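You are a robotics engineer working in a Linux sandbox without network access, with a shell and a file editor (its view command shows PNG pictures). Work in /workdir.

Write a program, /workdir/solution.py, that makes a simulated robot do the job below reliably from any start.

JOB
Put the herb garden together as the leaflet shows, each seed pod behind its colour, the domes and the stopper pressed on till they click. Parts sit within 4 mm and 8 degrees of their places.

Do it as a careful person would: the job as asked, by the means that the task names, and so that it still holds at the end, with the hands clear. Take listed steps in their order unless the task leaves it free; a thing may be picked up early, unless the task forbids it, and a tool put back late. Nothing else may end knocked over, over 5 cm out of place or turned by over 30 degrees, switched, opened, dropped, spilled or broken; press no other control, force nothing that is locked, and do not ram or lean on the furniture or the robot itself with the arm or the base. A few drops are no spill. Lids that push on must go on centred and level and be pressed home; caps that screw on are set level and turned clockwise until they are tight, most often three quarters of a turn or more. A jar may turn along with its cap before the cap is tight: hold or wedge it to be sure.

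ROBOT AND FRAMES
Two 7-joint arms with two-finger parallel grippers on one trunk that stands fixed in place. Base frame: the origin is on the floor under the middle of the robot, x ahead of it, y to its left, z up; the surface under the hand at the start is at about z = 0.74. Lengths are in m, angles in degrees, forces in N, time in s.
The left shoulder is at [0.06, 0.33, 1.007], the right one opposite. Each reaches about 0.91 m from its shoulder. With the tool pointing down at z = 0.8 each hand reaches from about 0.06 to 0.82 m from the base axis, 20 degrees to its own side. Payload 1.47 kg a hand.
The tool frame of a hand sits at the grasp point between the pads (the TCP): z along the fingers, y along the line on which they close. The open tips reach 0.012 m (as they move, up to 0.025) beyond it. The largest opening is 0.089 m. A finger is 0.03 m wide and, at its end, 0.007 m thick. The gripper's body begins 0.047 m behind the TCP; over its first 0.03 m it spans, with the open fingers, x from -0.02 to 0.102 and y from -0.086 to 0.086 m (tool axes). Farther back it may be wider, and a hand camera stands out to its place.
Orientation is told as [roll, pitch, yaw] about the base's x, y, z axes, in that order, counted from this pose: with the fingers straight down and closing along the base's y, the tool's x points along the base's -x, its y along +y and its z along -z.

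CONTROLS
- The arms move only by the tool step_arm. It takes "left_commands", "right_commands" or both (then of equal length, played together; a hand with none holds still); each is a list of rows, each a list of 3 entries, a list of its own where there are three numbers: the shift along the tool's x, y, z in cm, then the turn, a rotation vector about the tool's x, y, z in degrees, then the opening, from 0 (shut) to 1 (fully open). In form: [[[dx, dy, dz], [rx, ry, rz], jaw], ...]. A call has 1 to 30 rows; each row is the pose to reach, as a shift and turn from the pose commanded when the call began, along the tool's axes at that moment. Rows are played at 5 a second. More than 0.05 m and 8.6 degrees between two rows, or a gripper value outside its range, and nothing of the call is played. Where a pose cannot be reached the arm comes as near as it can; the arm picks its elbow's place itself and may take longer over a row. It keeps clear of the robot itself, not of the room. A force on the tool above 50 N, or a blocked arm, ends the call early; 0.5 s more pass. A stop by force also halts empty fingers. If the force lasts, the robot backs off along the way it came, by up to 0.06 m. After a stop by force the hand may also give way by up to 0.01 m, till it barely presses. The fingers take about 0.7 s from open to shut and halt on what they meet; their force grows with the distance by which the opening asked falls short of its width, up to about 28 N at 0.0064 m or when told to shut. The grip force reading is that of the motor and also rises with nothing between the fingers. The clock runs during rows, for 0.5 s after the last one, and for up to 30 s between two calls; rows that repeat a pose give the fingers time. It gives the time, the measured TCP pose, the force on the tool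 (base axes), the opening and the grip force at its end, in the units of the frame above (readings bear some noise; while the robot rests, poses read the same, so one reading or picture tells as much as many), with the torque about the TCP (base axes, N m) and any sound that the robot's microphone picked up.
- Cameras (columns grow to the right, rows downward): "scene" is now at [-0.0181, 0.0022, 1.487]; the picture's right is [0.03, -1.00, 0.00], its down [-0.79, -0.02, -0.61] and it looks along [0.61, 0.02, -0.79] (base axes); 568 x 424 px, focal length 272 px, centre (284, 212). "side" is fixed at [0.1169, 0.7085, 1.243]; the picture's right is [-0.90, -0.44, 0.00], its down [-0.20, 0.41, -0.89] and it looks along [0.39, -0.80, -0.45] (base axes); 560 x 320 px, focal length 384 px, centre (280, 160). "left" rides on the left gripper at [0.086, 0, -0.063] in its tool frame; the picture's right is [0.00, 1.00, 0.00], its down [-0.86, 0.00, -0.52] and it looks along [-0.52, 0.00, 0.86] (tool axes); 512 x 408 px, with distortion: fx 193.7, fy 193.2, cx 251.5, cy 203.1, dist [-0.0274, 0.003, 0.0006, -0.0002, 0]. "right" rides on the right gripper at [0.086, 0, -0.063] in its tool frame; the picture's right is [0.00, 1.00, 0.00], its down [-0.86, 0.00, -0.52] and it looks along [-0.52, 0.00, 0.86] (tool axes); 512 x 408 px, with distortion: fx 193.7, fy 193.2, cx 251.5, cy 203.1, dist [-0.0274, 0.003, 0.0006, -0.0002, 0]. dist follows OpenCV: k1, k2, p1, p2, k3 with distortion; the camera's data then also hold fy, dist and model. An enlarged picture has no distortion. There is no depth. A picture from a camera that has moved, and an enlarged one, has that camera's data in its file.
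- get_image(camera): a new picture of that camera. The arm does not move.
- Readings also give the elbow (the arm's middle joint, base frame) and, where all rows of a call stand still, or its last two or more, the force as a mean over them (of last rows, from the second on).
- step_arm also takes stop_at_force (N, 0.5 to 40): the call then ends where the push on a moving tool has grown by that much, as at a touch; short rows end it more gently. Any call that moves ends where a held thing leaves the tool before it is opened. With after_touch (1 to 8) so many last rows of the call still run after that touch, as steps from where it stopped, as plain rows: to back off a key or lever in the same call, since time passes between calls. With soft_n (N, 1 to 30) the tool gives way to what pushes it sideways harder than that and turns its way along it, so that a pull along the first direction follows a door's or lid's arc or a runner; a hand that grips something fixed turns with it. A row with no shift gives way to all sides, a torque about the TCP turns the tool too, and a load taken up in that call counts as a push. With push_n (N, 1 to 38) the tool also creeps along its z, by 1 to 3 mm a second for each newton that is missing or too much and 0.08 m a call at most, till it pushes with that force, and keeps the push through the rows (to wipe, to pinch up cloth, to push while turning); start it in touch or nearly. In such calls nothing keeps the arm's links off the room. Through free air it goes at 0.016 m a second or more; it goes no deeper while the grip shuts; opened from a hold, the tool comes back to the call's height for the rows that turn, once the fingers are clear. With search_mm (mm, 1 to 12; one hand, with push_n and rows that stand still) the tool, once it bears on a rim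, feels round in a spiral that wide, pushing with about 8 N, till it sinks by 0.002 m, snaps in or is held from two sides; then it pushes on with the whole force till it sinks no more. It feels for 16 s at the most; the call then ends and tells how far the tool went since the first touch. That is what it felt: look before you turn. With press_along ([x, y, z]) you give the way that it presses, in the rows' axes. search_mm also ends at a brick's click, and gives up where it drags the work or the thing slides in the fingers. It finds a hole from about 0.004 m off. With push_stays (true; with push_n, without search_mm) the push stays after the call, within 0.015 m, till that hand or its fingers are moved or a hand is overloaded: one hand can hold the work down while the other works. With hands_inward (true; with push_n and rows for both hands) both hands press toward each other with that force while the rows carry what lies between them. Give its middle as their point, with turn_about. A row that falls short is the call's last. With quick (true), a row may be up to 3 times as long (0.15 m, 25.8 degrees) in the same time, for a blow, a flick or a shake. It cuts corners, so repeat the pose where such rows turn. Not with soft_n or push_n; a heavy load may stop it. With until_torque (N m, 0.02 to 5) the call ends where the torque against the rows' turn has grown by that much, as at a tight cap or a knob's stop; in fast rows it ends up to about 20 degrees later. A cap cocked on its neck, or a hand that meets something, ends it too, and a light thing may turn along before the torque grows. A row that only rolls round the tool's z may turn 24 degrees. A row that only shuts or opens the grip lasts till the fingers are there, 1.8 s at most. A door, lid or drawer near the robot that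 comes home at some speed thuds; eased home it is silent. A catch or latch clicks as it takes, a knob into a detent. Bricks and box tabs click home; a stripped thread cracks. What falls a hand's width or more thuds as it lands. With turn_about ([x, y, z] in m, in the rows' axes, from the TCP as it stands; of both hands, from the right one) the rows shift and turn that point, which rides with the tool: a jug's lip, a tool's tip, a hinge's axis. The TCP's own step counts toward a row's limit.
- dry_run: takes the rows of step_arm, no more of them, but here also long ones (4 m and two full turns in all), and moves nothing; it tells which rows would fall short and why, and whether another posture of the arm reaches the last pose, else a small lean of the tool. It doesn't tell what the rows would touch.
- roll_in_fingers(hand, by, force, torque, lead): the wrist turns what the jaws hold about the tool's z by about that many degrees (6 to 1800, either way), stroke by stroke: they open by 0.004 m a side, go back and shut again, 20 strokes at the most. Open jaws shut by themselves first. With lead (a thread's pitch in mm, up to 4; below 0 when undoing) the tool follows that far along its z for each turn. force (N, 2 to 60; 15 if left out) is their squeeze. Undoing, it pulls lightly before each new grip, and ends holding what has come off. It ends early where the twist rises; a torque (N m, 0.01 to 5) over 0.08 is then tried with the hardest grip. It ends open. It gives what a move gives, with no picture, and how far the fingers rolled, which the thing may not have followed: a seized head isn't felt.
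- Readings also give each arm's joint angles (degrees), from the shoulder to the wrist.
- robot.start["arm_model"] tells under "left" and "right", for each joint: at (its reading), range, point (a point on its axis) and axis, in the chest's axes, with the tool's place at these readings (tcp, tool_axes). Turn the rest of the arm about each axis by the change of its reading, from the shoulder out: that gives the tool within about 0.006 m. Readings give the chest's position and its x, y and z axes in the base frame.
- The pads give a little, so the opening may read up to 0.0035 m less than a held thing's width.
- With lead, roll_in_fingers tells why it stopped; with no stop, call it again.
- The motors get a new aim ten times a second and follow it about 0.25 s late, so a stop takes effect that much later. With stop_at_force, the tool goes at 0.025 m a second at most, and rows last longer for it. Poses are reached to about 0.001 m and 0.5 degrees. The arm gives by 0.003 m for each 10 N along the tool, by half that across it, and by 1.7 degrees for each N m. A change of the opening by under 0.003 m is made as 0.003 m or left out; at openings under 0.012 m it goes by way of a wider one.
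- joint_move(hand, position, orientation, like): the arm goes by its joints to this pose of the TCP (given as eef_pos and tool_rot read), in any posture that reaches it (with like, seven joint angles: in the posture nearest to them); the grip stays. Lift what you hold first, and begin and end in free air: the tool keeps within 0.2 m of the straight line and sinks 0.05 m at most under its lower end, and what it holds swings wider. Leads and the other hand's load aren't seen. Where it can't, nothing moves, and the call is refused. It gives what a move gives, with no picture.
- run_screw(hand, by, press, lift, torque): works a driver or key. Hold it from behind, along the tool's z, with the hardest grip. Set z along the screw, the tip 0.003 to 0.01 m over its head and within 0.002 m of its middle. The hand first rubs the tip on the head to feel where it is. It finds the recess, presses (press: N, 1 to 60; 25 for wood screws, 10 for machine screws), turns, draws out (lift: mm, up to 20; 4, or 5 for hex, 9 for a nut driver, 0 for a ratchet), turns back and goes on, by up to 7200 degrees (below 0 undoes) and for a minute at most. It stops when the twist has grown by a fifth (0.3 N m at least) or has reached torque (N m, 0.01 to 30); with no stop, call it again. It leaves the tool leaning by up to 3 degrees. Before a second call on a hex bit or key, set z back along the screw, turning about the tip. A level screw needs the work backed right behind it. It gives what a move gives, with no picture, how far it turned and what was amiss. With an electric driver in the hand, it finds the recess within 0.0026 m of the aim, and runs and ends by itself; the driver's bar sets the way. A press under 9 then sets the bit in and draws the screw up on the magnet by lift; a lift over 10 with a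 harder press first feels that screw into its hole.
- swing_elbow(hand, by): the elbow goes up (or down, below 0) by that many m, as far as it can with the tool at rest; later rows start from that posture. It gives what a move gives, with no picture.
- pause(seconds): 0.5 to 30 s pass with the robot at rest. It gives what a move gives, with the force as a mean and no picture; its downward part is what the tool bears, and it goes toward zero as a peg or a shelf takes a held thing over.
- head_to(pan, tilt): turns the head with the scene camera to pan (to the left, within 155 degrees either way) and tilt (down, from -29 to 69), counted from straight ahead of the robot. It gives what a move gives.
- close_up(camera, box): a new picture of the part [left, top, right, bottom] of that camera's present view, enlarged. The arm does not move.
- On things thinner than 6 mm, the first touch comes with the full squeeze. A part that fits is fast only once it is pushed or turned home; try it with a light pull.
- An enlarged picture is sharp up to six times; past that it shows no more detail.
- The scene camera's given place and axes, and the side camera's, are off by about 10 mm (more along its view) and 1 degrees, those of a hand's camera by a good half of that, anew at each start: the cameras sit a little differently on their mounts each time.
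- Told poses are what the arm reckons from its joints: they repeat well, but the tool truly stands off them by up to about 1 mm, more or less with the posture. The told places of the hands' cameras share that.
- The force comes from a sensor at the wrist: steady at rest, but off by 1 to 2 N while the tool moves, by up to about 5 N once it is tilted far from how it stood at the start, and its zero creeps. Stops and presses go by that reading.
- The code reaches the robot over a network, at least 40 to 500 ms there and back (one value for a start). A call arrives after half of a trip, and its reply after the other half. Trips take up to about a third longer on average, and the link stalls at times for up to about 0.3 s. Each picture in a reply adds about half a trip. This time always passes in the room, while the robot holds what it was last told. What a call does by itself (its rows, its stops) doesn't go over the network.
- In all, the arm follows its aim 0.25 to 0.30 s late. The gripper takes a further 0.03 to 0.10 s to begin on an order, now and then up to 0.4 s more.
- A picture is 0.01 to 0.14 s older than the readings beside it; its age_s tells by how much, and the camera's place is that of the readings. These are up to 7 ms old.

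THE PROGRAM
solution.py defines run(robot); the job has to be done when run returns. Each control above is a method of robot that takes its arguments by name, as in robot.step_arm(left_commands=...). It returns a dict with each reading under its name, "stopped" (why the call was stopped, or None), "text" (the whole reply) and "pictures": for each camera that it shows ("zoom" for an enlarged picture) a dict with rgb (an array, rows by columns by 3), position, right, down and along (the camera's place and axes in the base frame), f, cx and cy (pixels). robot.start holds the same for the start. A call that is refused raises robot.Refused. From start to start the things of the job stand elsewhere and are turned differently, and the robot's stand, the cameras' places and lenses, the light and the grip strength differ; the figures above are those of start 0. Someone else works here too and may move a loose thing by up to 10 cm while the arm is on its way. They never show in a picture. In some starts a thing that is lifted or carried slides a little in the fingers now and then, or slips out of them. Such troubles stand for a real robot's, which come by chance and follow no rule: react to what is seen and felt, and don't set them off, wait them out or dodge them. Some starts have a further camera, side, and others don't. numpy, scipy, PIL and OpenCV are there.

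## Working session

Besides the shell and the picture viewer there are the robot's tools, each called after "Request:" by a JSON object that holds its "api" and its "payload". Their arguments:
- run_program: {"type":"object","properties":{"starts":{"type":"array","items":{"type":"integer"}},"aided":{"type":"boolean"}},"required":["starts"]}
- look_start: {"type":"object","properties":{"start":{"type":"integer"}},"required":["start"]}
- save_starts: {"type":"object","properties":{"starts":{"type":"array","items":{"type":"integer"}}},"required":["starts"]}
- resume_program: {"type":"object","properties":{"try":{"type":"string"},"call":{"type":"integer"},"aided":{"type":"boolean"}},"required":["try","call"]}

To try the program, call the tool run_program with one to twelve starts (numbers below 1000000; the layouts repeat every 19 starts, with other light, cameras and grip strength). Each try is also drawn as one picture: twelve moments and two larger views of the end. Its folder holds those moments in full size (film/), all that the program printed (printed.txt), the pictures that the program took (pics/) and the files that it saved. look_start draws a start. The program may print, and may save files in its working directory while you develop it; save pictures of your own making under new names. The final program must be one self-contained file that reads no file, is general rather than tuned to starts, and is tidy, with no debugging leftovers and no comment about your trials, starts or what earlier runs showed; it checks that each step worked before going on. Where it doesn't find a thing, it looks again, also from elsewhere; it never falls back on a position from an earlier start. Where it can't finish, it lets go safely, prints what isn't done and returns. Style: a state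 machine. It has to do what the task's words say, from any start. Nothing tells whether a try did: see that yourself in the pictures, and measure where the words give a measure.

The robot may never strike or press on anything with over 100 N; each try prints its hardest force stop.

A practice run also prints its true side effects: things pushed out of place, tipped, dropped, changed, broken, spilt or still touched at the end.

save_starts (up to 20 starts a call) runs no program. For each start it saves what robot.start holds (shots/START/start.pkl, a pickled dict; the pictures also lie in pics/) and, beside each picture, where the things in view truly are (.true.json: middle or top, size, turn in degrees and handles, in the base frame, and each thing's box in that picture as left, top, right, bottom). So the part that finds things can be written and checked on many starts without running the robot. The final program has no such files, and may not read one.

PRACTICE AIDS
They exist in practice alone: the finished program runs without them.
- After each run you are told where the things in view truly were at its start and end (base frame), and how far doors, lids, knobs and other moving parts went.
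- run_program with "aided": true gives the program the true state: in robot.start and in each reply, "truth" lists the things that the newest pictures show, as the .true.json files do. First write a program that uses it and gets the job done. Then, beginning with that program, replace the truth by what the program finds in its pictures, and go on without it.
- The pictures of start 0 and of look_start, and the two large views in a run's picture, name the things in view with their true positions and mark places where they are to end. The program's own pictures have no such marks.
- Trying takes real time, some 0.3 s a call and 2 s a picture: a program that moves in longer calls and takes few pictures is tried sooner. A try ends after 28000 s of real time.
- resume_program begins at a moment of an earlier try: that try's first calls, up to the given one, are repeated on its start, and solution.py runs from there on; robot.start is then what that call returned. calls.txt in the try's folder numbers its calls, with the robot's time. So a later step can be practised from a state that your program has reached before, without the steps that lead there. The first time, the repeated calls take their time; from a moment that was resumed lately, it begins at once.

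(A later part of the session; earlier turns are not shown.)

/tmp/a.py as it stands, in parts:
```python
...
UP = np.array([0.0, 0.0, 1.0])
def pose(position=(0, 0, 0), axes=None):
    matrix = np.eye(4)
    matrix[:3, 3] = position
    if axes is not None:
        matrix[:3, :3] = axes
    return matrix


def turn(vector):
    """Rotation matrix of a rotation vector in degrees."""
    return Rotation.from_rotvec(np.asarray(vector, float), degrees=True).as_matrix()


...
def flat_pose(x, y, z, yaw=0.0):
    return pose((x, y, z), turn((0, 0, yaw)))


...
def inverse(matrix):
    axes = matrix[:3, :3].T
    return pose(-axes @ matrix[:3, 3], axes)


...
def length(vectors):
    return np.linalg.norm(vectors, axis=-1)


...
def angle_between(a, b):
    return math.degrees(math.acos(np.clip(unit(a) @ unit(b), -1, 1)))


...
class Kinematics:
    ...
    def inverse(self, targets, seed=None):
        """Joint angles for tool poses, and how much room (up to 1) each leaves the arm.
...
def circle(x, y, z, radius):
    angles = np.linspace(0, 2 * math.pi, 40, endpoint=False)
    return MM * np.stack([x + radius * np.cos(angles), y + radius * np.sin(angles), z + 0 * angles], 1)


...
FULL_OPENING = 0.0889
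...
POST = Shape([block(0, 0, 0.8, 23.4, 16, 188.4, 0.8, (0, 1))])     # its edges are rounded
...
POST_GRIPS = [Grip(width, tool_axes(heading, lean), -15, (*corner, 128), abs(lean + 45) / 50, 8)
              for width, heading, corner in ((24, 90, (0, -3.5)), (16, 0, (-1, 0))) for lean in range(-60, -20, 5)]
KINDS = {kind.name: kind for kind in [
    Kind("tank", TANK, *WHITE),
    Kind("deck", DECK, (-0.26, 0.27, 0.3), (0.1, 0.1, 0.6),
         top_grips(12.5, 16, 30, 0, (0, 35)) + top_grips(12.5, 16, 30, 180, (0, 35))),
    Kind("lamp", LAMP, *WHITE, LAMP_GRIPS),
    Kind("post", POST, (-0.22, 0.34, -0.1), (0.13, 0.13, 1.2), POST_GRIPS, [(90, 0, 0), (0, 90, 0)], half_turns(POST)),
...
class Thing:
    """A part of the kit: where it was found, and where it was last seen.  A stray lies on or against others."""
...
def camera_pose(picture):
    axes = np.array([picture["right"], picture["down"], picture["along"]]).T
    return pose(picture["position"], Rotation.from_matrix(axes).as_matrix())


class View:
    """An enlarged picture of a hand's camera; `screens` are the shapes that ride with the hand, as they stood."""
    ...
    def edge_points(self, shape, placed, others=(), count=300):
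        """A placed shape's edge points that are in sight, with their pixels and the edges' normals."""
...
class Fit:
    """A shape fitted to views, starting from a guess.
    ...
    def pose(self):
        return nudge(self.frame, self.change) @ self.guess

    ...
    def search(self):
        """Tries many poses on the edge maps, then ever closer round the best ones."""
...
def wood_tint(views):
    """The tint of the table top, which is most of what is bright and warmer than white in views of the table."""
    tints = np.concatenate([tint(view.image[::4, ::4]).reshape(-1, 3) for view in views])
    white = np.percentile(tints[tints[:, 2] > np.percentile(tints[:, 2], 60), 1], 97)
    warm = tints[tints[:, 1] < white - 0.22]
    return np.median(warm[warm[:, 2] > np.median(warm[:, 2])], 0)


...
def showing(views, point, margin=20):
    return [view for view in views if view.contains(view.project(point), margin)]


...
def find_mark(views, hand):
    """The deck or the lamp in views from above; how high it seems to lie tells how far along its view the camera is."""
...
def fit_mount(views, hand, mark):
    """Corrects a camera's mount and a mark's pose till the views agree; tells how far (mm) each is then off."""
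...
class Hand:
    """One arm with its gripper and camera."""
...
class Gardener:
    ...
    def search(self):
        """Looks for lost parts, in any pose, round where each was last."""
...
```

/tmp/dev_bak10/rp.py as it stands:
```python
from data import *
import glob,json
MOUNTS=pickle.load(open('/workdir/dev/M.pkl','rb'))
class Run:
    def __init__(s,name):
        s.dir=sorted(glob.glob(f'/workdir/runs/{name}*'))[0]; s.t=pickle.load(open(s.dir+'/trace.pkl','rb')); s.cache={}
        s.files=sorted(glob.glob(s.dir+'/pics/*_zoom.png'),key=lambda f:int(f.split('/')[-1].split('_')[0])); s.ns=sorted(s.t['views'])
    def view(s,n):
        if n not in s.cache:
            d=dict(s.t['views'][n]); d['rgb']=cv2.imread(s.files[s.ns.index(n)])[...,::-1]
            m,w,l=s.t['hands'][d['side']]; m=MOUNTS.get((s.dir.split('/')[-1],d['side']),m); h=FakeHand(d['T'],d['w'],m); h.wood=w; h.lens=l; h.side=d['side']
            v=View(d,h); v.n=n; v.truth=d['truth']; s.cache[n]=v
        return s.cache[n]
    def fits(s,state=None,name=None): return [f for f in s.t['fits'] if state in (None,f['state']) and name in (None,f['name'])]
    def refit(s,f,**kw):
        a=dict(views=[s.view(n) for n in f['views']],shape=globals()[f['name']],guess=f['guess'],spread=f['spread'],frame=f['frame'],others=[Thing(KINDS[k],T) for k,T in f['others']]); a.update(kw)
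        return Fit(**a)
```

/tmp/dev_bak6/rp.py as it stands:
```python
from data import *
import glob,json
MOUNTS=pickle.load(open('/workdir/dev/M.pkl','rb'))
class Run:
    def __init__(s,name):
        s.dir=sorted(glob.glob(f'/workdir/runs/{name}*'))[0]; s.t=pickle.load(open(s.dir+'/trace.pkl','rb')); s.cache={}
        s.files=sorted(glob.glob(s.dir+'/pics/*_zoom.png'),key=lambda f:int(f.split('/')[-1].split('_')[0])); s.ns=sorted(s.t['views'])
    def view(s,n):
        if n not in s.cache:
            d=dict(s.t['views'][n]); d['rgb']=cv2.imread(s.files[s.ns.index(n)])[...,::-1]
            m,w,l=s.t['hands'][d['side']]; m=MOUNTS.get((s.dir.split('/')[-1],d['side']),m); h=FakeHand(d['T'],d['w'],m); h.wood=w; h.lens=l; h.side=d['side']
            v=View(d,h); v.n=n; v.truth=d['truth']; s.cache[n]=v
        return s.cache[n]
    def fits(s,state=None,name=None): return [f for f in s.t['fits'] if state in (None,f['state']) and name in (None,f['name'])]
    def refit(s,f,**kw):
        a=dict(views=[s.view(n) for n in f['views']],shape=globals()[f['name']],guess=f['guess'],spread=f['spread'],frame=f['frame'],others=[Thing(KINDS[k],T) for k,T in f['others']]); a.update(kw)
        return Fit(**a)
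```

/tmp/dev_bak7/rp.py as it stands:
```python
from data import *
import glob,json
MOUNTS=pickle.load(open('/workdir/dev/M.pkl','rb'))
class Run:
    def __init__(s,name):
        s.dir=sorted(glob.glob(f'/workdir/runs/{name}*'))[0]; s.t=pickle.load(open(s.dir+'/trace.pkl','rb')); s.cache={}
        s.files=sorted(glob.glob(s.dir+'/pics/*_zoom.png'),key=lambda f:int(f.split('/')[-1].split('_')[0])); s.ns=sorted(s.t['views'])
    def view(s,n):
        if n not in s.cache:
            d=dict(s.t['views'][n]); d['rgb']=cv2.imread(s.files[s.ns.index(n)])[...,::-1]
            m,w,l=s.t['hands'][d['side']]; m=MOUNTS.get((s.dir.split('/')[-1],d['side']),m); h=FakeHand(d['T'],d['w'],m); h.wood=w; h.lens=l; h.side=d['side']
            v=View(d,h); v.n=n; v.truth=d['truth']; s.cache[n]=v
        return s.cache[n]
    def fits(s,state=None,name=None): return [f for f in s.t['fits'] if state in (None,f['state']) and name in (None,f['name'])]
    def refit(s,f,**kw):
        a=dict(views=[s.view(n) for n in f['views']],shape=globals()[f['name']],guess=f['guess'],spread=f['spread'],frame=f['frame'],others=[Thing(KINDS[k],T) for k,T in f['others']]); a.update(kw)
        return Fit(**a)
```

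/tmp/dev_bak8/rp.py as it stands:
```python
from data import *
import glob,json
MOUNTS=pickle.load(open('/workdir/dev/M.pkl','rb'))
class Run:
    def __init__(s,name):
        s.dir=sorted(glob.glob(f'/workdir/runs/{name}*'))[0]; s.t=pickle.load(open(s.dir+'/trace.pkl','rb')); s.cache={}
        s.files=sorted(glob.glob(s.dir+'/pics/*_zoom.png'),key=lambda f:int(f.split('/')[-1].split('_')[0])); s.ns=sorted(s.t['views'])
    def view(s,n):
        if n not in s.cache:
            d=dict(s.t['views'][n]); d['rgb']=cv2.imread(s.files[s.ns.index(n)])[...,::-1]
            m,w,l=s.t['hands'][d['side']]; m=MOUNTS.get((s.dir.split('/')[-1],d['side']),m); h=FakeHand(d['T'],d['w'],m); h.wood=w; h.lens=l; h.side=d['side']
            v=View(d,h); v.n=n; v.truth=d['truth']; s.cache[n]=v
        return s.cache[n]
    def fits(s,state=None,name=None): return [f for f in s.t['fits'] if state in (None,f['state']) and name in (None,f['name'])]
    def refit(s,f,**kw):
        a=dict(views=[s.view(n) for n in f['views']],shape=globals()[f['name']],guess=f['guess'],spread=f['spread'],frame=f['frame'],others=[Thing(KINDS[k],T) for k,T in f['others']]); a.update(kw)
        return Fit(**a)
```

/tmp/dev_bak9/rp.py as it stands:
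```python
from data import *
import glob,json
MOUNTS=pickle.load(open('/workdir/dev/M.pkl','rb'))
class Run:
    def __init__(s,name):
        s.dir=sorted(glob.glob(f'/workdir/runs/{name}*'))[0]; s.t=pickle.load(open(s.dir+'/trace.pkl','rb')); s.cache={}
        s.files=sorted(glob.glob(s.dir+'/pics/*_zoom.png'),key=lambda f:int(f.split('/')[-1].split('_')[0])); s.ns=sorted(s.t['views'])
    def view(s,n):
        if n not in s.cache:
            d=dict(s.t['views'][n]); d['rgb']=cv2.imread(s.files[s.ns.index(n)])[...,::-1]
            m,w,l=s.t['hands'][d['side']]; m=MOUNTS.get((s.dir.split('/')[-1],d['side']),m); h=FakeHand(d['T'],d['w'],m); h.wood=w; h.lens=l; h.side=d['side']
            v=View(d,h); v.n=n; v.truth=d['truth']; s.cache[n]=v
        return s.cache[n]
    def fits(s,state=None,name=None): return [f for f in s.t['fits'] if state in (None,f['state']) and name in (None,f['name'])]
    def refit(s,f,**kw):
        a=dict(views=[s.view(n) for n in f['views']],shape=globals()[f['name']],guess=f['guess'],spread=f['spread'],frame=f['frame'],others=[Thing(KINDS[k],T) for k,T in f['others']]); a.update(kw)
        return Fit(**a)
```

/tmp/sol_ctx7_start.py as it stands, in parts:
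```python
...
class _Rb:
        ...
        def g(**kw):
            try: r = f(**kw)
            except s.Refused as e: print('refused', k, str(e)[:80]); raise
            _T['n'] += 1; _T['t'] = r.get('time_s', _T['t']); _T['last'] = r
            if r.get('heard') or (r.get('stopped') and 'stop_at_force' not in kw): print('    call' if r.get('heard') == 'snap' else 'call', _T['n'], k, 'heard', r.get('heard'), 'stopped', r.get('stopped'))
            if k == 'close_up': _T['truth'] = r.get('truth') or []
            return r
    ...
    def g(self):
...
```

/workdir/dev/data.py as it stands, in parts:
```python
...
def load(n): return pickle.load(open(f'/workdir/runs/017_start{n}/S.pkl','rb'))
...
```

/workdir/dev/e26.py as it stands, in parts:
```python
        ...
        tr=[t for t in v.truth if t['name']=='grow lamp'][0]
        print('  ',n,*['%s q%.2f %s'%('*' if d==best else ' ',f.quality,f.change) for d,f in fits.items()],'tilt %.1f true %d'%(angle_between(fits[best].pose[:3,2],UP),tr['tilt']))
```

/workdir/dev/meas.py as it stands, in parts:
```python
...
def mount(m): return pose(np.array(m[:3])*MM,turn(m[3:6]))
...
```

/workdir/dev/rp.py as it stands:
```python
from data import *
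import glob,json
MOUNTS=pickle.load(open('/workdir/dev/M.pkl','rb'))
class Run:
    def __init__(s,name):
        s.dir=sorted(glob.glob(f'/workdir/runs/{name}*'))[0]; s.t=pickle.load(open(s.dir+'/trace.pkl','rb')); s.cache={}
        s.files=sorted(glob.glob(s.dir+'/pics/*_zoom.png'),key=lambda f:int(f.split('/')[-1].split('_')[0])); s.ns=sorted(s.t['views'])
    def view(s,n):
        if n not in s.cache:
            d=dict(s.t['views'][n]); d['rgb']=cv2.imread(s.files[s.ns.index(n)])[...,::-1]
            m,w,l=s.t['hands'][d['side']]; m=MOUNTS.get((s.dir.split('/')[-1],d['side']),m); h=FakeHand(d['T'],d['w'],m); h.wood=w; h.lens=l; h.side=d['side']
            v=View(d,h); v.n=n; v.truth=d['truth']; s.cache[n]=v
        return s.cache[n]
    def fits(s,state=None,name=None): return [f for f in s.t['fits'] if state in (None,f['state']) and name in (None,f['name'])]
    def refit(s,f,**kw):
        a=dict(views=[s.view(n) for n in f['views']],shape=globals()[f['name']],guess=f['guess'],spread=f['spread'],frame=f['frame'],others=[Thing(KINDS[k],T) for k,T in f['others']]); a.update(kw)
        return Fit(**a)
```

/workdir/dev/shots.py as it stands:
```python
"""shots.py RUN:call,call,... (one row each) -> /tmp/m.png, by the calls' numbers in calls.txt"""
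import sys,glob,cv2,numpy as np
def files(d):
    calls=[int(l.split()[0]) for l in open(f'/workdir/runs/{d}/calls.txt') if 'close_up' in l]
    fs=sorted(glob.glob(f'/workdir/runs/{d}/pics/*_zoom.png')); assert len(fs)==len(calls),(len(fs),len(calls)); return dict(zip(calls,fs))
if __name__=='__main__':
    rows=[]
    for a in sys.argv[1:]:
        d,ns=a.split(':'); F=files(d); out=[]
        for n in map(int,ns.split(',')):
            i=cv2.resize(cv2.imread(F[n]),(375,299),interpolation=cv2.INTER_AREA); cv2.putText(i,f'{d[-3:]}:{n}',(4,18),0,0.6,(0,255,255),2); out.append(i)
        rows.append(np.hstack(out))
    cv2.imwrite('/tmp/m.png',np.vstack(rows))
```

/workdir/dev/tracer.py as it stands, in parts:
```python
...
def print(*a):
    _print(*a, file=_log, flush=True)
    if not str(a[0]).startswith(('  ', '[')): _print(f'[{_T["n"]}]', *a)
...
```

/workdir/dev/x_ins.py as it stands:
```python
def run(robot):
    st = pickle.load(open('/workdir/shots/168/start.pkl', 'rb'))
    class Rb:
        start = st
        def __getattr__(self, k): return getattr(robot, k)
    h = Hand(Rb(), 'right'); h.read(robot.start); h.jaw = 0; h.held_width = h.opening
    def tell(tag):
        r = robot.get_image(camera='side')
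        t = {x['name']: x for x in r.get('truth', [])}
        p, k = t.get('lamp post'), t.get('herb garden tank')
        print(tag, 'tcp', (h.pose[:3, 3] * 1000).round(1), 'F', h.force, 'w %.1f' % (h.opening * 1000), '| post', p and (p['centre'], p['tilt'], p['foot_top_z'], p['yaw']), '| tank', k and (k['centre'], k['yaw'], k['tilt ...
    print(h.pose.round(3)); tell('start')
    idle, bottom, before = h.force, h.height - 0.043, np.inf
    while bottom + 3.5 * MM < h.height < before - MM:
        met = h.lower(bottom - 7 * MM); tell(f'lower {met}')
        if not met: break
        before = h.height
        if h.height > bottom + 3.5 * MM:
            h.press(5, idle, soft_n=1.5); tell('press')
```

```bash
cd /workdir/dev; sed -n '/    def move_garden/,/    def take_stock/p' core.py; sed -n '/^def tool_costs/,/^def route/p' core.py; cat tracer.py | head -70
```

```text
    def move_garden(self, motion):
        """Moves all that is built along the table, as far as a motion does."""
        tank = self.built["tank"].pose
        moved = motion @ tank
        motion = flat_pose(*moved[:2, 3], TABLE, bearing(moved[:3, 0])) @ inverse(tank)
        for thing in self.built.values():
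            thing.pose = motion @ thing.pose

    def find_garden(self, views):
        """Finds where the garden stands, by its deck once that is on and else by its tank."""
        kind = KINDS["deck" if "deck" in self.built else "tank"]
        base = self.built.get(kind.name)
        guesses = [base.pose] if base else []
        guesses += [thing.pose for thing in detect(views, kind, self.loose, 1, base.pose[2, 3] if base else TABLE, 0)]
        fits = [Fit(showing(views, guess[:3, 3], 0), kind.shape, guess, (2, 2, 0, 0, 0, 1), guess, self.things(base))
                for guess in guesses]
        if not any(fit.quality > 0.25 for fit in fits):
            raise Setback(f"the {kind.name} is not in sight")
        fit = likeliest(*fits, doubt=1.15 if base else 1)
        if base is None:
            self.built[kind.name] = Thing(kind, fit.pose)
        elif fit.guess is not base.pose:
            self.move_garden(fit.pose @ inverse(base.pose))

    def take_stock(self, views):
def tool_costs(hand, tools, opening, terrain, lift, least_room=-0.15):
    """How awkward it is to come down on each of many tool poses from `lift` above; infinite if it can't be done."""
    costs, joints = np.full(len(tools), np.inf), np.zeros((len(tools), 7))
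    index = np.flatnonzero((tools[:, 2, 2] < -0.4) & (np.abs(tools[:, 2, 1]) < 0.65)
                           & (length(tools[:, :2, 3] - hand.arm.shoulder[:2]) < 0.9))
    if len(index):
        costs[index] = terrain.crowding(spread_out(hand_points(opening), tools[index])) + 8 * tools[index, 2, 1] ** 2
        index = index[np.isfinite(costs[index])]
    if len(index):
        found, room = hand.arm.inverse(np.concatenate([tools[index], [raised(tool, lift) for tool in tools[index]]]))
        room = np.minimum(*np.split(room, 2))
        joints[index] = found[:len(index)]
        costs[index] += np.where(room > least_room, 1.2 * (1 - room) ** 2, np.inf)
    return costs, joints


def ladder(hand, tool, points, seed=None):
    """A tool pose raised ever higher over the loose parts, as far as the arm reaches, each with its joints."""
    lifts = TABLE + LOOSE_HEIGHT - apply(tool, points)[:, 2].min() + np.arange(0, 0.34, 0.02)
    poses = [raised(tool, max(0, lift)) for lift in lifts]
    return [(place, joints) for place, joints, room in zip(poses, *hand.arm.inverse(poses, seed)) if room > -0.3]


def route(hand, target, terrain, load=np.zeros((0, 3)), sags=()):


# ======== development trace (not part of the program) ========
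import os, time, pickle
np.set_printoptions(precision=2, suppress=True, linewidth=200)
_T = dict(truth={}, n=0, state='', t=0, all=None, fits=[], scenes={})
_print = print; _log = open('log.txt', 'w')
def print(*a):
    _print(*a, file=_log, flush=True)
    if not str(a[0]).startswith(('  ', '[')): _print(f'[{_T["n"]}]', *a)
def _truth(lst):
    out = []
    for t in lst:
        n = t['name']; x, y, z = t['centre']
        if 'tray' in n or 'leaf' in n: continue
        out.append((n, np.array(t['centre']), t['yaw'], t['tilt'], t['foot_top_z']))
    return out
class _Rb:
    def __init__(s, r): s._r = r; s.start = r.start; s.Refused = r.Refused
    def __getattr__(s, k):
        f = getattr(s._r, k)
        def g(**kw):
            try: r = f(**kw)
            except s.Refused as e: print('refused', k, str(e)[:80]); raise
            _T['n'] += 1; _T['t'] = r.get('time_s', _T['t']); _T['last'] = r
            if r.get('heard') or (r.get('stopped') and 'stop_at_force' not in kw): print('    call' if r.get('heard') == 'snap' else 'call', _T['n'], k, 'heard', r.get('heard'), 'stopped', r.get('stopped'))
            if k == 'close_up': _T['truth'] = r.get('truth') or []
            return r
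        return g
def _wrap_state(name):
    f = getattr(Gardener, name)
    def g(self):
        _T['state'] = name; _T['g'] = self
        if name in ('choose', 'recover', 'survey', 'finish', 'press', 'put_aside'): print(f'[{_T["n"]} {_T["t"]:.0f}s cpu{time.process_time():.0f}] {name}')
        if name == 'choose': _T['scenes'][_T['n']] = dict(built={k: (t.kind.name, t.pose) for k, t in self.scene.built.items()}, loose=[(t.kind.name, t.pose) for t in self.scene.loose],
            floors=self.scene.floors, extent=self.scene.extent, setbacks=self.setbacks, fixtures=self.scene.fixtures[::4, ::4].copy(), hand=self.hand.side, picks=list(self.picks))
        r = f(self)
        if name == 'choose' and r.name == 'APPROACH':
            T = self.thing.pose @ self.grip.tool
            print('  ==', self.seat.name, self.hand.side, 'at', self.thing.middle * 1000, 'heading %.0f lean %.0f' % (bearing(np.cross(UP, T[:3, 1])), math.degrees(math.asin(T[2, 0]))))
        if name == 'grasp': print('    call', _T['n'], 'width %.1f' % (self.hand.opening * 1000))
        if name == 'carry': T = self.aim; print('    call', _T['n'], 'place heading %.0f lean %.0f' % (bearing(np.cross(UP, T[:3, 1])), math.degrees(math.asin(T[2, 0]))), self.hand.joints.round())
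        return r
    setattr(Gardener, name, g)
for _s in State:
    if _s.name != 'DONE': _wrap_state(_s.name.lower())
_fit = Fit.__init__
def _fit2(self, views, shape, guess, spread, frame=None, others=(), **kw):
    _fit(self, views, shape, guess, spread, frame, others, **kw)
    import sys
    if any(sys._getframe(k).f_code.co_name in ('detect', 'find_stray', 'fit_mount') for k in (1, 2)) or not views: return
    name = [k for k, v in globals().items() if v is shape and k.isupper()][0]
    print(f'    {_T["n"]} {_T["state"]:8s} {name:7s} q{self.quality:.2f} n{sum(len(m[1]) for m in self.matches)} d{self.change}')
    v = views[-1]; fn = f'f{_T["n"]:03d}_{_T["state"]}.jpg'
    im = cv2.imread(fn) if os.path.exists(fn) else np.clip(v.image, 0, 255).astype('u1')[..., ::-1].copy()
    for u, w in v.edge_points(shape, self.pose, others, 150)[1]: cv2.circle(im, (int(u * 16), int(w * 16)), 12, (0, 0, 255), -1, cv2.LINE_AA, 4)
    cv2.imwrite(fn, im, [cv2.IMWRITE_JPEG_QUALITY, 92])
    _T['fits'].append(dict(n=_T['n'], state=_T['state'], name=name, views=[u.n for u in views], guess=guess, spread=spread, frame=frame, pose=self.pose, q=self.quality,
                           others=[(o.kind.name, o.pose) for o in others]))
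Fit.__init__ = _fit2
_view = View.__init__
_T['views'] = {}
def _view2(self, picture, hand):
    _view(self, picture, hand); self.n = _T['n']
    _T['views'][self.n] = dict({k: v for k, v in picture.items() if k != 'rgb'}, T=hand.pose, w=hand.opening, side=hand.side, state=_T['state'], truth=_T['truth'])
View.__init__ = _view2
_lower = Hand.lower
def _lower2(self, height, *a, **kw):
    r = _lower(self, height, *a, **kw); print(f'    {_T["n"]} {_T["state"]:8s} lower {r} -> {(self.height - height) * 1000:.1f} F{self.force}'); return r
Hand.lower = _lower2
```

```bash
cd /workdir/dev; cat > e56.py <<'E'
from rp import *
from shots import files
import os
F=files('054_start168'); start=pickle.load(open('/workdir/shots/168/start.pkl','rb'))
class Rb: pass
Rb.start=start
H={s:Hand(Rb,s) for s in ('left','right')}
def V(n,w=FULL_OPENING,side='right'):
    h=H[side]; p=json.load(open(F[n].replace('.png','.json'))); p['rgb']=cv2.imread(F[n])[...,::-1]
    h.pose=camera_pose(p)@inverse(h.lens); h.opening=w; return View(p,h)
if not os.path.exists('m168.pkl'):
    for side,ns in (('left',(5,8,11,14,17,20,23)),('right',(28,31,34,37,40,43,46))):
        h=H[side]; vs=[V(n,side=side) for n in ns]
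        h.wood=wood_tint(vs[:2]); mark=find_mark(vs[:2],h); print(mark.kind.name,fit_mount(showing(vs,mark.middle,40),h,mark),h.mount[:3,3]*1000)
    pickle.dump({s:(h.mount,h.wood) for s,h in H.items()},open('m168.pkl','wb'))
for s,(m,w) in pickle.load(open('m168.pkl','rb')).items(): H[s].mount,H[s].wood=m,w
h=H['right']
def draw(v,fits,name):
    im=np.clip(v.image,0,255).astype('u1')[...,::-1].copy()
    for (shape,P),c in zip(fits,((0,0,255),(0,255,0),(255,0,0))):
        for u,w in v.edge_points(shape,P,(),200)[1]: cv2.circle(im,(int(u*16),int(w*16)),14,c,-1,cv2.LINE_AA,4)
    cv2.putText(im,name,(4,20),0,0.7,(0,255,255),2); return im
if __name__=='__main__':
    print(sorted(F)[:20])
    v=V(374,0.032); T=h.pose.copy()
    guess=flat_pose(0.504,-0.386,0.752,-92)@pose((0,0,0),turn(np.array([90.,0,0])))@pose(-POST.middle)
    best=min(((np.abs(l@g.tool-T)[:3].sum(),l,g) for l in guess@KINDS['post'].likes for g in POST_GRIPS),key=lambda x:x[0]); print(best[0])
    f=Fit([v],POST,best[1],(8,2,0,0,0,1),Thing(KINDS['post'],best[1]).frame); print(f.quality,f.change)
    held=inverse(T)@f.pose; held[1,3]=inverse(best[2].tool)[1,3]; pickle.dump(held,open('/tmp/held168.pkl','wb'))
    ims=[]
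    for n in (382,387,390,393):
        v=V(n,0.0239); out=[]
        for d,sp in KINDS['post'].slips.items():
            f=Fit([v],POST,h.pose@held,sp,h.pads); print(n,d,'q%.2f'%f.quality,f.change,'foot',f.pose[:3,3]*1000,'tilt %.1f'%angle_between(f.pose[:3,2],UP),'hand z %.4f'%h.pose[2,3]); out.append((f.quality/d,f))
        ims.append(draw(v,[(POST,f.pose) for _,f in out],str(n)))
        held=inverse(h.pose)@max(out,key=lambda x:x[0])[1].pose
    cv2.imwrite('/tmp/m.png',np.vstack([np.hstack(ims[:2]),np.hstack(ims[2:])]))
E
python3 e56.py
```

```text
deck [0.26 0.37 0.06 0.1  0.24 0.05 0.16] [ 8.94 -5.81 -1.35]
lamp [0.98 1.04 0.55 0.48 0.19 0.08 0.33] [-1.88  1.78 -7.35]
[5, 8, 11, 14, 17, 20, 23, 28, 31, 34, 37, 40, 43, 46, 49, 52, 57, 60, 63, 66]
0.008510272676381492
0.8410664399232641 [-2.51  0.61  0.    0.    0.    0.16]
382 1.0 q0.55 [ 0.    0.75 -0.77 -0.1   0.   -0.03] foot [544.12  -1.97 845.61] tilt 0.1 hand z 0.9778
382 1.5 q0.78 [ 0.    1.44 -1.91 -0.17  5.91  0.31] foot [543.41  10.32 846.17] tilt 5.9 hand z 0.9778
387 1.0 q0.54 [ 0.    0.85 -0.3   0.04  0.    0.01] foot [545.62  -5.82 831.96] tilt 1.1 hand z 0.9649
387 1.5 q0.73 [ 0.    0.9   2.   -0.37  4.16 -0.3 ] foot [544.11   2.82 835.15] tilt 3.1 hand z 0.9649
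390 1.0 q0.64 [ 0.   -0.19 -4.92  0.04  0.   -0.03] foot [545.01  -5.93 811.94] tilt 1.1 hand z 0.9498
390 1.5 q0.90 [ 0.   -0.65  3.98 -0.08  3.13 -0.09] foot [543.75   0.6  821.47] tilt 2.1 hand z 0.9498
393 1.0 q0.65 [ 0.   -0.93  3.53 -0.14  0.   -0.01] foot [544.7   -4.13 810.47] tilt 0.8 hand z 0.9447
393 1.5 q0.91 [ 0.   -0.65  9.28 -0.14  2.66 -0.25] foot [544.5    1.72 816.75] tilt 1.8 hand z 0.9447
```

View /tmp/m.png

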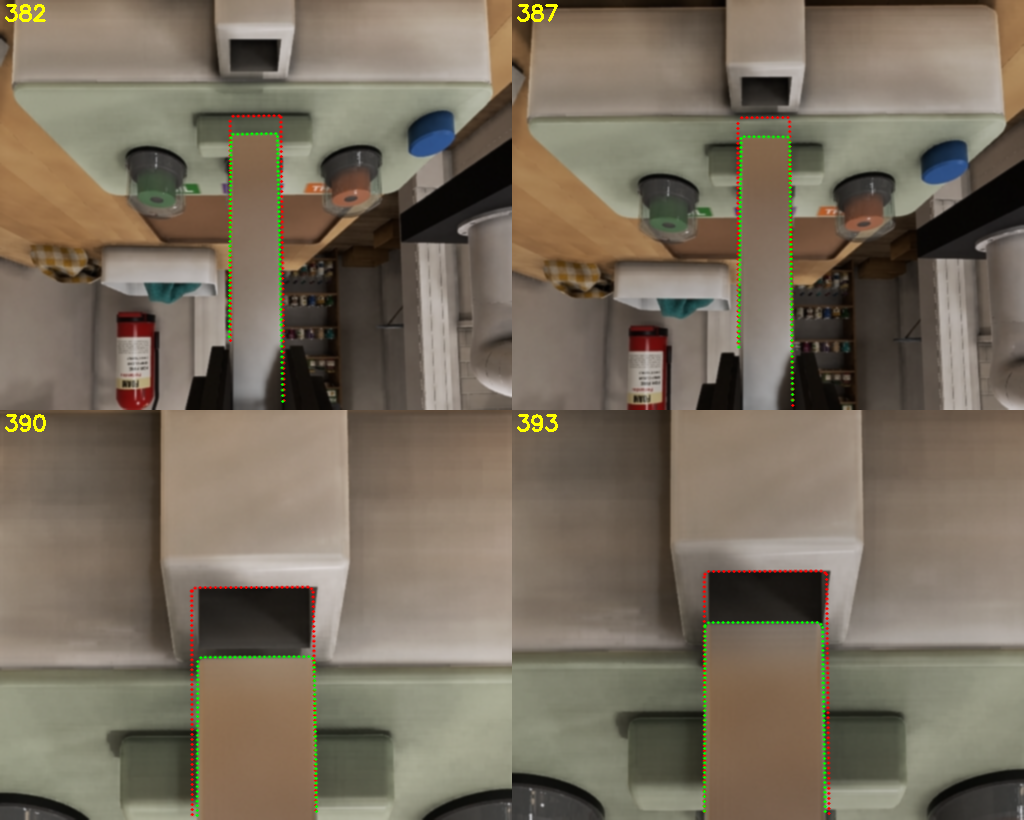

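```bash
cd /workdir/dev; cat > e57.py <<'E'
from rp import *
import os
rows=[]
for f in sorted(glob.glob('/workdir/runs/0[34]*/trace.pkl')):
    d=f.split('/')[-2]
    if d[:3]<'036': continue
    t=pickle.load(open(f,'rb')); fs=[x for x in t['fits'] if x['name']=='POST' and x['state'] in ('feel','align') and len(x['views'])==1 and x['spread'][0]==0]
    s=''
    for a,b in zip(fs[::2],fs[1::2]):
        if a['n']!=b['n']: s+=' ??'; continue
        tr=[x for x in t['views'][a['n']]['truth'] if x['name']=='lamp post']
        r=b['q']/a['q']; s+=f" {a['state'][0]}{a['q']:.2f}/{r:.2f}"+('*' if r>1.2 else '')+(f"(t{tr[0]['tilt']})" if tr and r>1.15 else '')
    print(d,s)
E
python3 e57.py
```

```text
036_start39  f0.63/1.11 a0.58/1.17(t0) a0.78/1.11
036_start46  f0.66/1.22*(t0) a0.73/1.16(t0) a0.82/0.99 a0.82/1.12
036_start49  f0.69/1.12 a0.59/1.29*(t0) a0.76/1.19(t1) a0.77/1.17(t1) a0.78/1.15(t1)
036_start51  f0.59/1.13 a0.59/0.97 a0.72/1.10 a0.65/1.24*(t0)
036_start52  f0.65/0.95 a0.70/1.16(t1) a0.73/1.25*(t0) a0.80/1.14
036_start53  f0.72/1.03 a0.66/1.08 a0.73/1.19(t0) a0.71/1.19(t0)
036_start57  f0.67/0.99 a0.72/1.02 a0.73/1.10 a0.74/1.07 a0.74/1.09
036_start67  f0.69/0.97 a0.64/1.06 a0.72/1.21*(t180) a0.69/1.29*(t180) a0.74/1.13
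037_start55  f0.56/1.33*(t0) a0.56/1.08 a0.71/1.24*(t0) a0.77/1.15(t0)
037_start59  f0.54/1.25*(t0) a0.56/1.23*(t0) a0.82/1.05 a0.83/1.06
037_start60  f0.70/1.03 a0.62/1.16(t1) a0.77/1.14
037_start61 
037_start62  f0.80/1.01 a0.83/1.01 a0.75/1.18(t1) a0.70/1.29*(t1) a0.69/1.29*(t1)
037_start63  f0.52/1.20(t180) a0.50/1.32*(t179) a0.83/1.00 a0.80/1.04 a0.83/1.00
037_start64  f0.58/1.24*(t0) a0.52/1.28*(t1) a0.84/1.01
037_start66  f0.57/1.26*(t0) a0.71/1.02 a0.80/1.08
038_start61 
038_start74  f0.69/1.12 a0.78/1.02 a0.84/1.03 a0.82/1.07 a0.80/1.10
038_start78  f0.56/1.00 a0.56/1.20*(t1) a0.76/1.09 a0.81/1.06 a0.80/1.01
038_start79 
038_start81  f0.78/1.00 a0.78/1.01 a0.69/1.29*(t1) a0.64/1.46*(t1)
038_start82 
038_start83  f0.52/1.32*(t0) a0.52/1.20*(t1) a0.74/1.13
038_start85  f0.64/1.19(t0) a0.70/1.07 a0.79/1.11
039_start100  f0.73/1.14 a0.86/1.03 a0.70/1.33* a0.70/1.25* a0.69/1.34*
039_start101  f0.67/0.99 a0.71/0.98 a0.90/1.00 a0.79/1.08 a0.78/1.08
039_start102  f0.52/1.16 a0.56/0.99 a0.73/1.14
039_start103  f0.52/1.08 a0.52/1.13 a0.63/1.24* a0.62/1.28* a0.61/1.31*
039_start104  f0.76/0.88 a0.69/1.16 a0.69/1.25*
039_start105  f0.64/1.06 a0.70/0.93 a0.63/1.43* a0.66/1.36*
039_start106  f0.65/1.21* f0.60/1.37* a0.77/1.03 a0.87/1.04 a0.86/1.01 a0.88/1.01
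039_start107  f0.55/1.29* a0.71/1.02 a0.75/1.12
040_start108  f0.66/1.05 a0.62/1.07 a0.74/1.14 a0.78/1.07 a0.75/1.14
040_start109  f0.62/1.13 a0.63/1.21* a0.71/1.17 a0.69/1.22* a0.71/1.20*
040_start110 
040_start111  f0.68/0.84 a0.61/1.12 a0.79/1.10
040_start112  f0.73/1.11 a0.64/1.11 a0.69/1.22* a0.71/1.19 a0.71/1.20
040_start113  f0.69/1.14 a0.65/1.27* a0.87/1.03
040_start114  f0.67/1.04 a0.77/1.02 a0.75/1.12 a0.75/1.06 a0.77/1.02
040_start115  f0.62/1.17 a0.68/1.02 a0.81/1.13 a0.80/1.14 a0.81/1.12
041_start110  f0.68/1.02 a0.69/1.04 a0.70/1.29*
041_start116  f0.60/1.18 a0.59/1.15 a0.78/1.01 a0.76/1.11 a0.77/1.00
041_start117  f0.56/1.22* a0.55/1.14 a0.78/1.07 a0.80/1.02 a0.79/1.06
041_start118  f0.60/1.32* a0.69/1.09 a0.83/1.03 a0.74/1.20 a0.74/1.21*
041_start119  f0.79/1.01 a0.78/1.02 a0.67/1.33*
041_start120  f0.59/1.24* a0.60/1.14 a0.84/1.04 a0.82/1.06 a0.87/1.00
041_start121  f0.58/1.23* a0.64/1.09 a0.79/1.06 a0.79/1.09 a0.79/1.11
041_start122  f0.58/1.30* a0.49/1.52* a0.92/1.00 a0.89/1.00 a0.89/1.00 f0.74/0.92 a0.64/0.89 a0.63/1.29*
044_start133 
044_start138  f0.63/1.29* a0.59/1.28* a0.68/1.27*
044_start139  f0.61/1.13 a0.65/1.12 a0.85/1.02 a0.81/1.02 a0.78/1.03
044_start142  f0.76/1.10 a0.77/1.05 a0.72/1.17
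044_start143  f0.67/1.01 f0.66/1.00 a0.70/0.87 a0.76/1.10 a0.76/1.10 a0.76/1.11
044_start146  f0.58/1.14 f0.61/1.07 a0.61/1.10 a0.79/1.05
044_start147  f0.75/1.01 a0.70/0.99 a0.80/1.09
044_start165  f0.72/1.05 a0.73/1.05 a0.79/1.11 a0.80/1.11
046_start138  f0.62/1.21* a0.63/1.15 a0.81/1.07
047_start133  f0.64/1.18 f0.74/1.01 a0.65/1.07 a0.71/1.16
```

```bash
cd /workdir/dev; cat > e58.py <<'E'
from rp import *
import os,re,collections
allv=[]
for f in sorted(glob.glob('/workdir/runs/0[34]*/trace.pkl')):
    d=f.split('/')[-2]
    if d[:3]<'036': continue
    t=pickle.load(open(f,'rb')); fs=[x for x in t['fits'] if x['name']=='POST' and x['state'] in ('feel','align') and len(x['views'])==1 and x['spread'][0]==0]
    for a,b in zip(fs[::2],fs[1::2]):
        V=t['views'][a['n']]; eye=(camera_pose(V)@t['hands'][V['side']][0])[:3,3]
        fa,fb=a['pose'][:3,3]-eye,b['pose'][:3,3]-eye
        dz=(fb[2]*length(fa[:2])/length(fb[:2])-fa[2])*1000
        allv.append(dz)
        if abs(dz)>1.2: print(d,a['n'],a['state'],'dz %.1f q %.2f %.2f'%(dz,a['q'],b['q']))
print(len(allv),np.percentile(np.abs(allv),[50,90,97]))
# insertions
C=collections.defaultdict(list)
for f in sorted(glob.glob('/workdir/runs/0[34]*/log.txt')):
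    if f.split('/')[-2][:3]<'036': continue
    cur=None;seq=[]
    for l in open(f):
        m=re.match(r'  == (.*?) (left|right)',l)
        if m: cur=m.group(1).split()[-1]
        m=re.search(r'insert\s+lower (\w+) -> ([-\d.]+)',l)
        if m: seq.append(float(m.group(2))-7)
        elif seq and not 'call' in l: C[cur].append(seq); seq=[]
for k,v in C.items(): print(k,len(v),dict(collections.Counter(map(len,v))))
print([np.round(s).tolist() for s in C['post'] if len(s)>1 or s[0]>4])
for k in C:
    if k!='post': print(k,[np.round(s).tolist() for s in C[k] if len(s)>2])
E
python3 e58.py
```

```text
038_start83 502 align dz -1.8 q 0.52 0.63
040_start109 396 align dz -6.6 q 0.71 0.83
040_start109 398 align dz -6.7 q 0.69 0.84
041_start122 416 align dz 1.5 q 0.64 0.57
044_start138 832 feel dz 3.4 q 0.63 0.80
220 [0.06 0.16 0.31]
filter 55 {1: 55}
deck 64 {1: 64}
basket 156 {1: 156}
pod 156 {1: 156}
dome 156 {1: 156}
stopper 54 {1: 54}
post 61 {1: 61}
lamp 61 {1: 61}
[[36.0], [36.0], [36.0], [37.0], [37.0], [5.0], [8.0], [37.0], [37.0], [37.0], [38.0]]
filter []
deck []
basket []
pod []
dome []
stopper []
lamp []
```

```bash
cd /workdir/dev; cat > e59.py <<'E'
from rp import *
def draw(v,fits,name):
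    im=np.clip(v.image,0,255).astype('u1')[...,::-1].copy()
    for P,c in zip(fits,((0,0,255),(0,255,0))):
        for u,w in v.edge_points(POST,P,(),90)[1]: cv2.circle(im,(int(u*16),int(w*16)),14,c,-1,cv2.LINE_AA,4)
    cv2.putText(im,name,(4,20),0,0.7,(0,255,255),2); return im
ims=[]
for d,n in (('038_start83',502),('040_start109',394),('040_start109',396),('040_start109',398),('041_start122',416),('044_start138',832)):
    R=Run(d); fs=[f for f in R.t['fits'] if f['n']==n and f['name']=='POST']
    ims.append(cv2.resize(draw(R.view(n),[f['pose'] for f in fs],f'{d} {n}'),(512,408)))
cv2.imwrite('/tmp/m.png',np.vstack([np.hstack(ims[:3]),np.hstack(ims[3:])]))
E
python3 e59.py; grep -A32 "== post" ../runs/040_start109/log.txt | tail -24 | cut -c1-130
```

```text
    call 383 width 24.0
refused joint_move it found no way there; nothing moved
    call 387 place heading -72 lean -50 [ 4. 61. 11. 35. 40. 92. 81.]
    388 feel     POST    q0.62 n111 d[ 0.    0.22  1.52 -0.13  0.    0.02]
    388 feel     POST    q0.70 n107 d[ 0.    0.37  5.2  -0.47 -2.08  0.72]
    388 feel     TANK    q0.56 n162 d[0.37 1.65 0.   0.   0.   0.31]
    390 feel     lower True -> 15.1 F[-0.5  0.5  0.2]
    393 align    POST    q0.63 n109 d[ 0.    0.34 -0.51 -0.12  0.   -0.02]
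    393 align    POST    q0.76 n106 d[ 0.    0.4   3.45 -0.37 -2.24 -0.24]
    393 align    TANK    q0.58 n168 d[0.62 1.57 0.   0.   0.   0.26]
    396 align    POST    q0.71 n121 d[ 0.   -0.17 -0.22 -0.05  0.    0.01]
    396 align    POST    q0.83 n131 d[ 0.   -0.51 -3.27 -0.01 -1.83 -0.2 ]
    396 align    TANK    q0.54 n280 d[ 0.69  1.23 -0.   -0.    0.    0.33]
    398 align    POST    q0.69 n121 d[ 0.   -0.06  0.05 -0.03  0.    0.01]
    398 align    POST    q0.84 n131 d[ 0.   -0.54 -2.84  0.12 -1.94 -0.21]
    398 align    TANK    q0.54 n390 d[0.69 1.24 0.   0.   0.   0.32]
    400 align    POST    q0.71 n121 d[ 0.    0.05  0.09 -0.01  0.    0.01]
    400 align    POST    q0.85 n119 d[ 0.   -0.35  3.03  0.09 -1.65 -0.01]
    400 align    TANK    q0.53 n496 d[0.7  1.27 0.   0.   0.   0.06]
    402 insert   lower True -> 6.2 F[-0.2  0.6  0.8]
    405 check    POST    q0.71 n108 d[-0.24 -1.03  0.72  0.59  0.35 -0.05]
    405 check    POST    q0.71 n107 d[ 0.28 -2.4  -0.69 -0.05  0.11 -0.21]
[405 636s cpu91] choose
  == lamp right at [ 643.42 -284.69  761.08] heading -4 lean 20Traceback (most recent call last):
  File "/workdir/dev/e59.py", line 10, in <module>
    ims.append(cv2.resize(draw(R.view(n),[f['pose'] for f in fs],f'{d} {n}'),(512,408)))
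                               ~~~~~~^^^
  File "/workdir/dev/rp.py", line 10, in view
    d=dict(s.t['views'][n]); d['rgb']=cv2.imread(s.files[s.ns.index(n)])[...,::-1]
           ~~~~~~~~~~~~^^^
KeyError: 394
```

View /tmp/m.png

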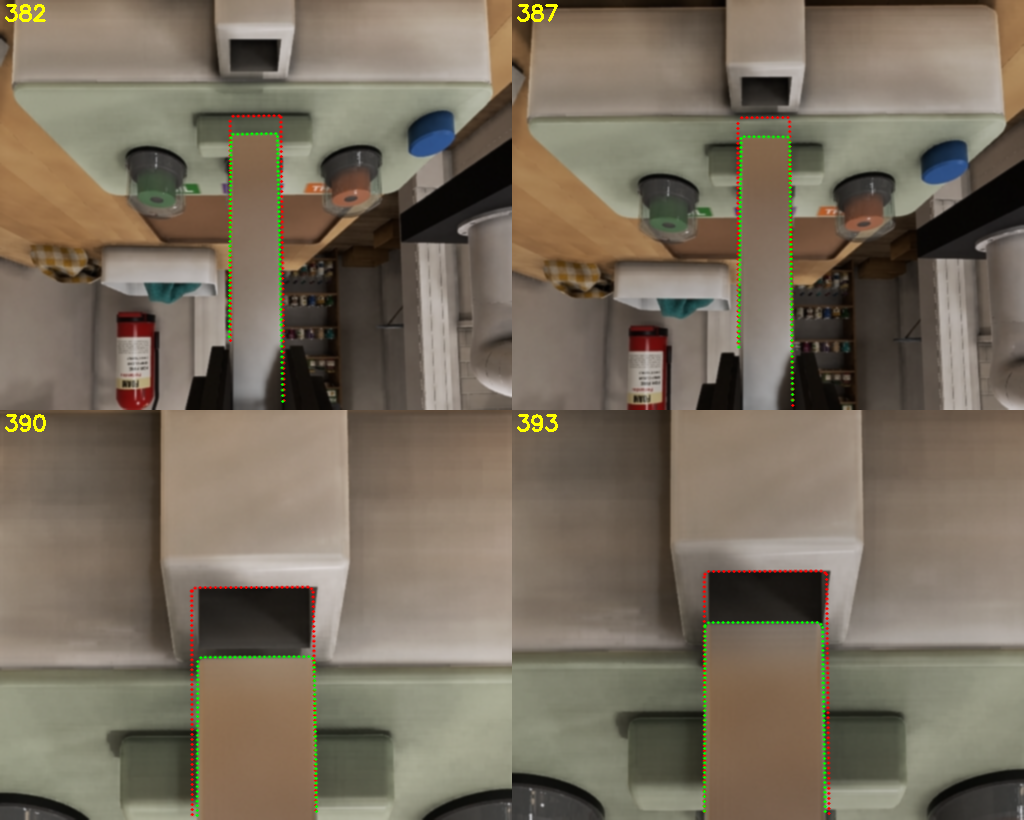

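```bash
cd /workdir/dev; sed -i "s/'040_start109',394/'040_start109',400/" e59.py; python3 e59.py
```

```text
(no output)
```

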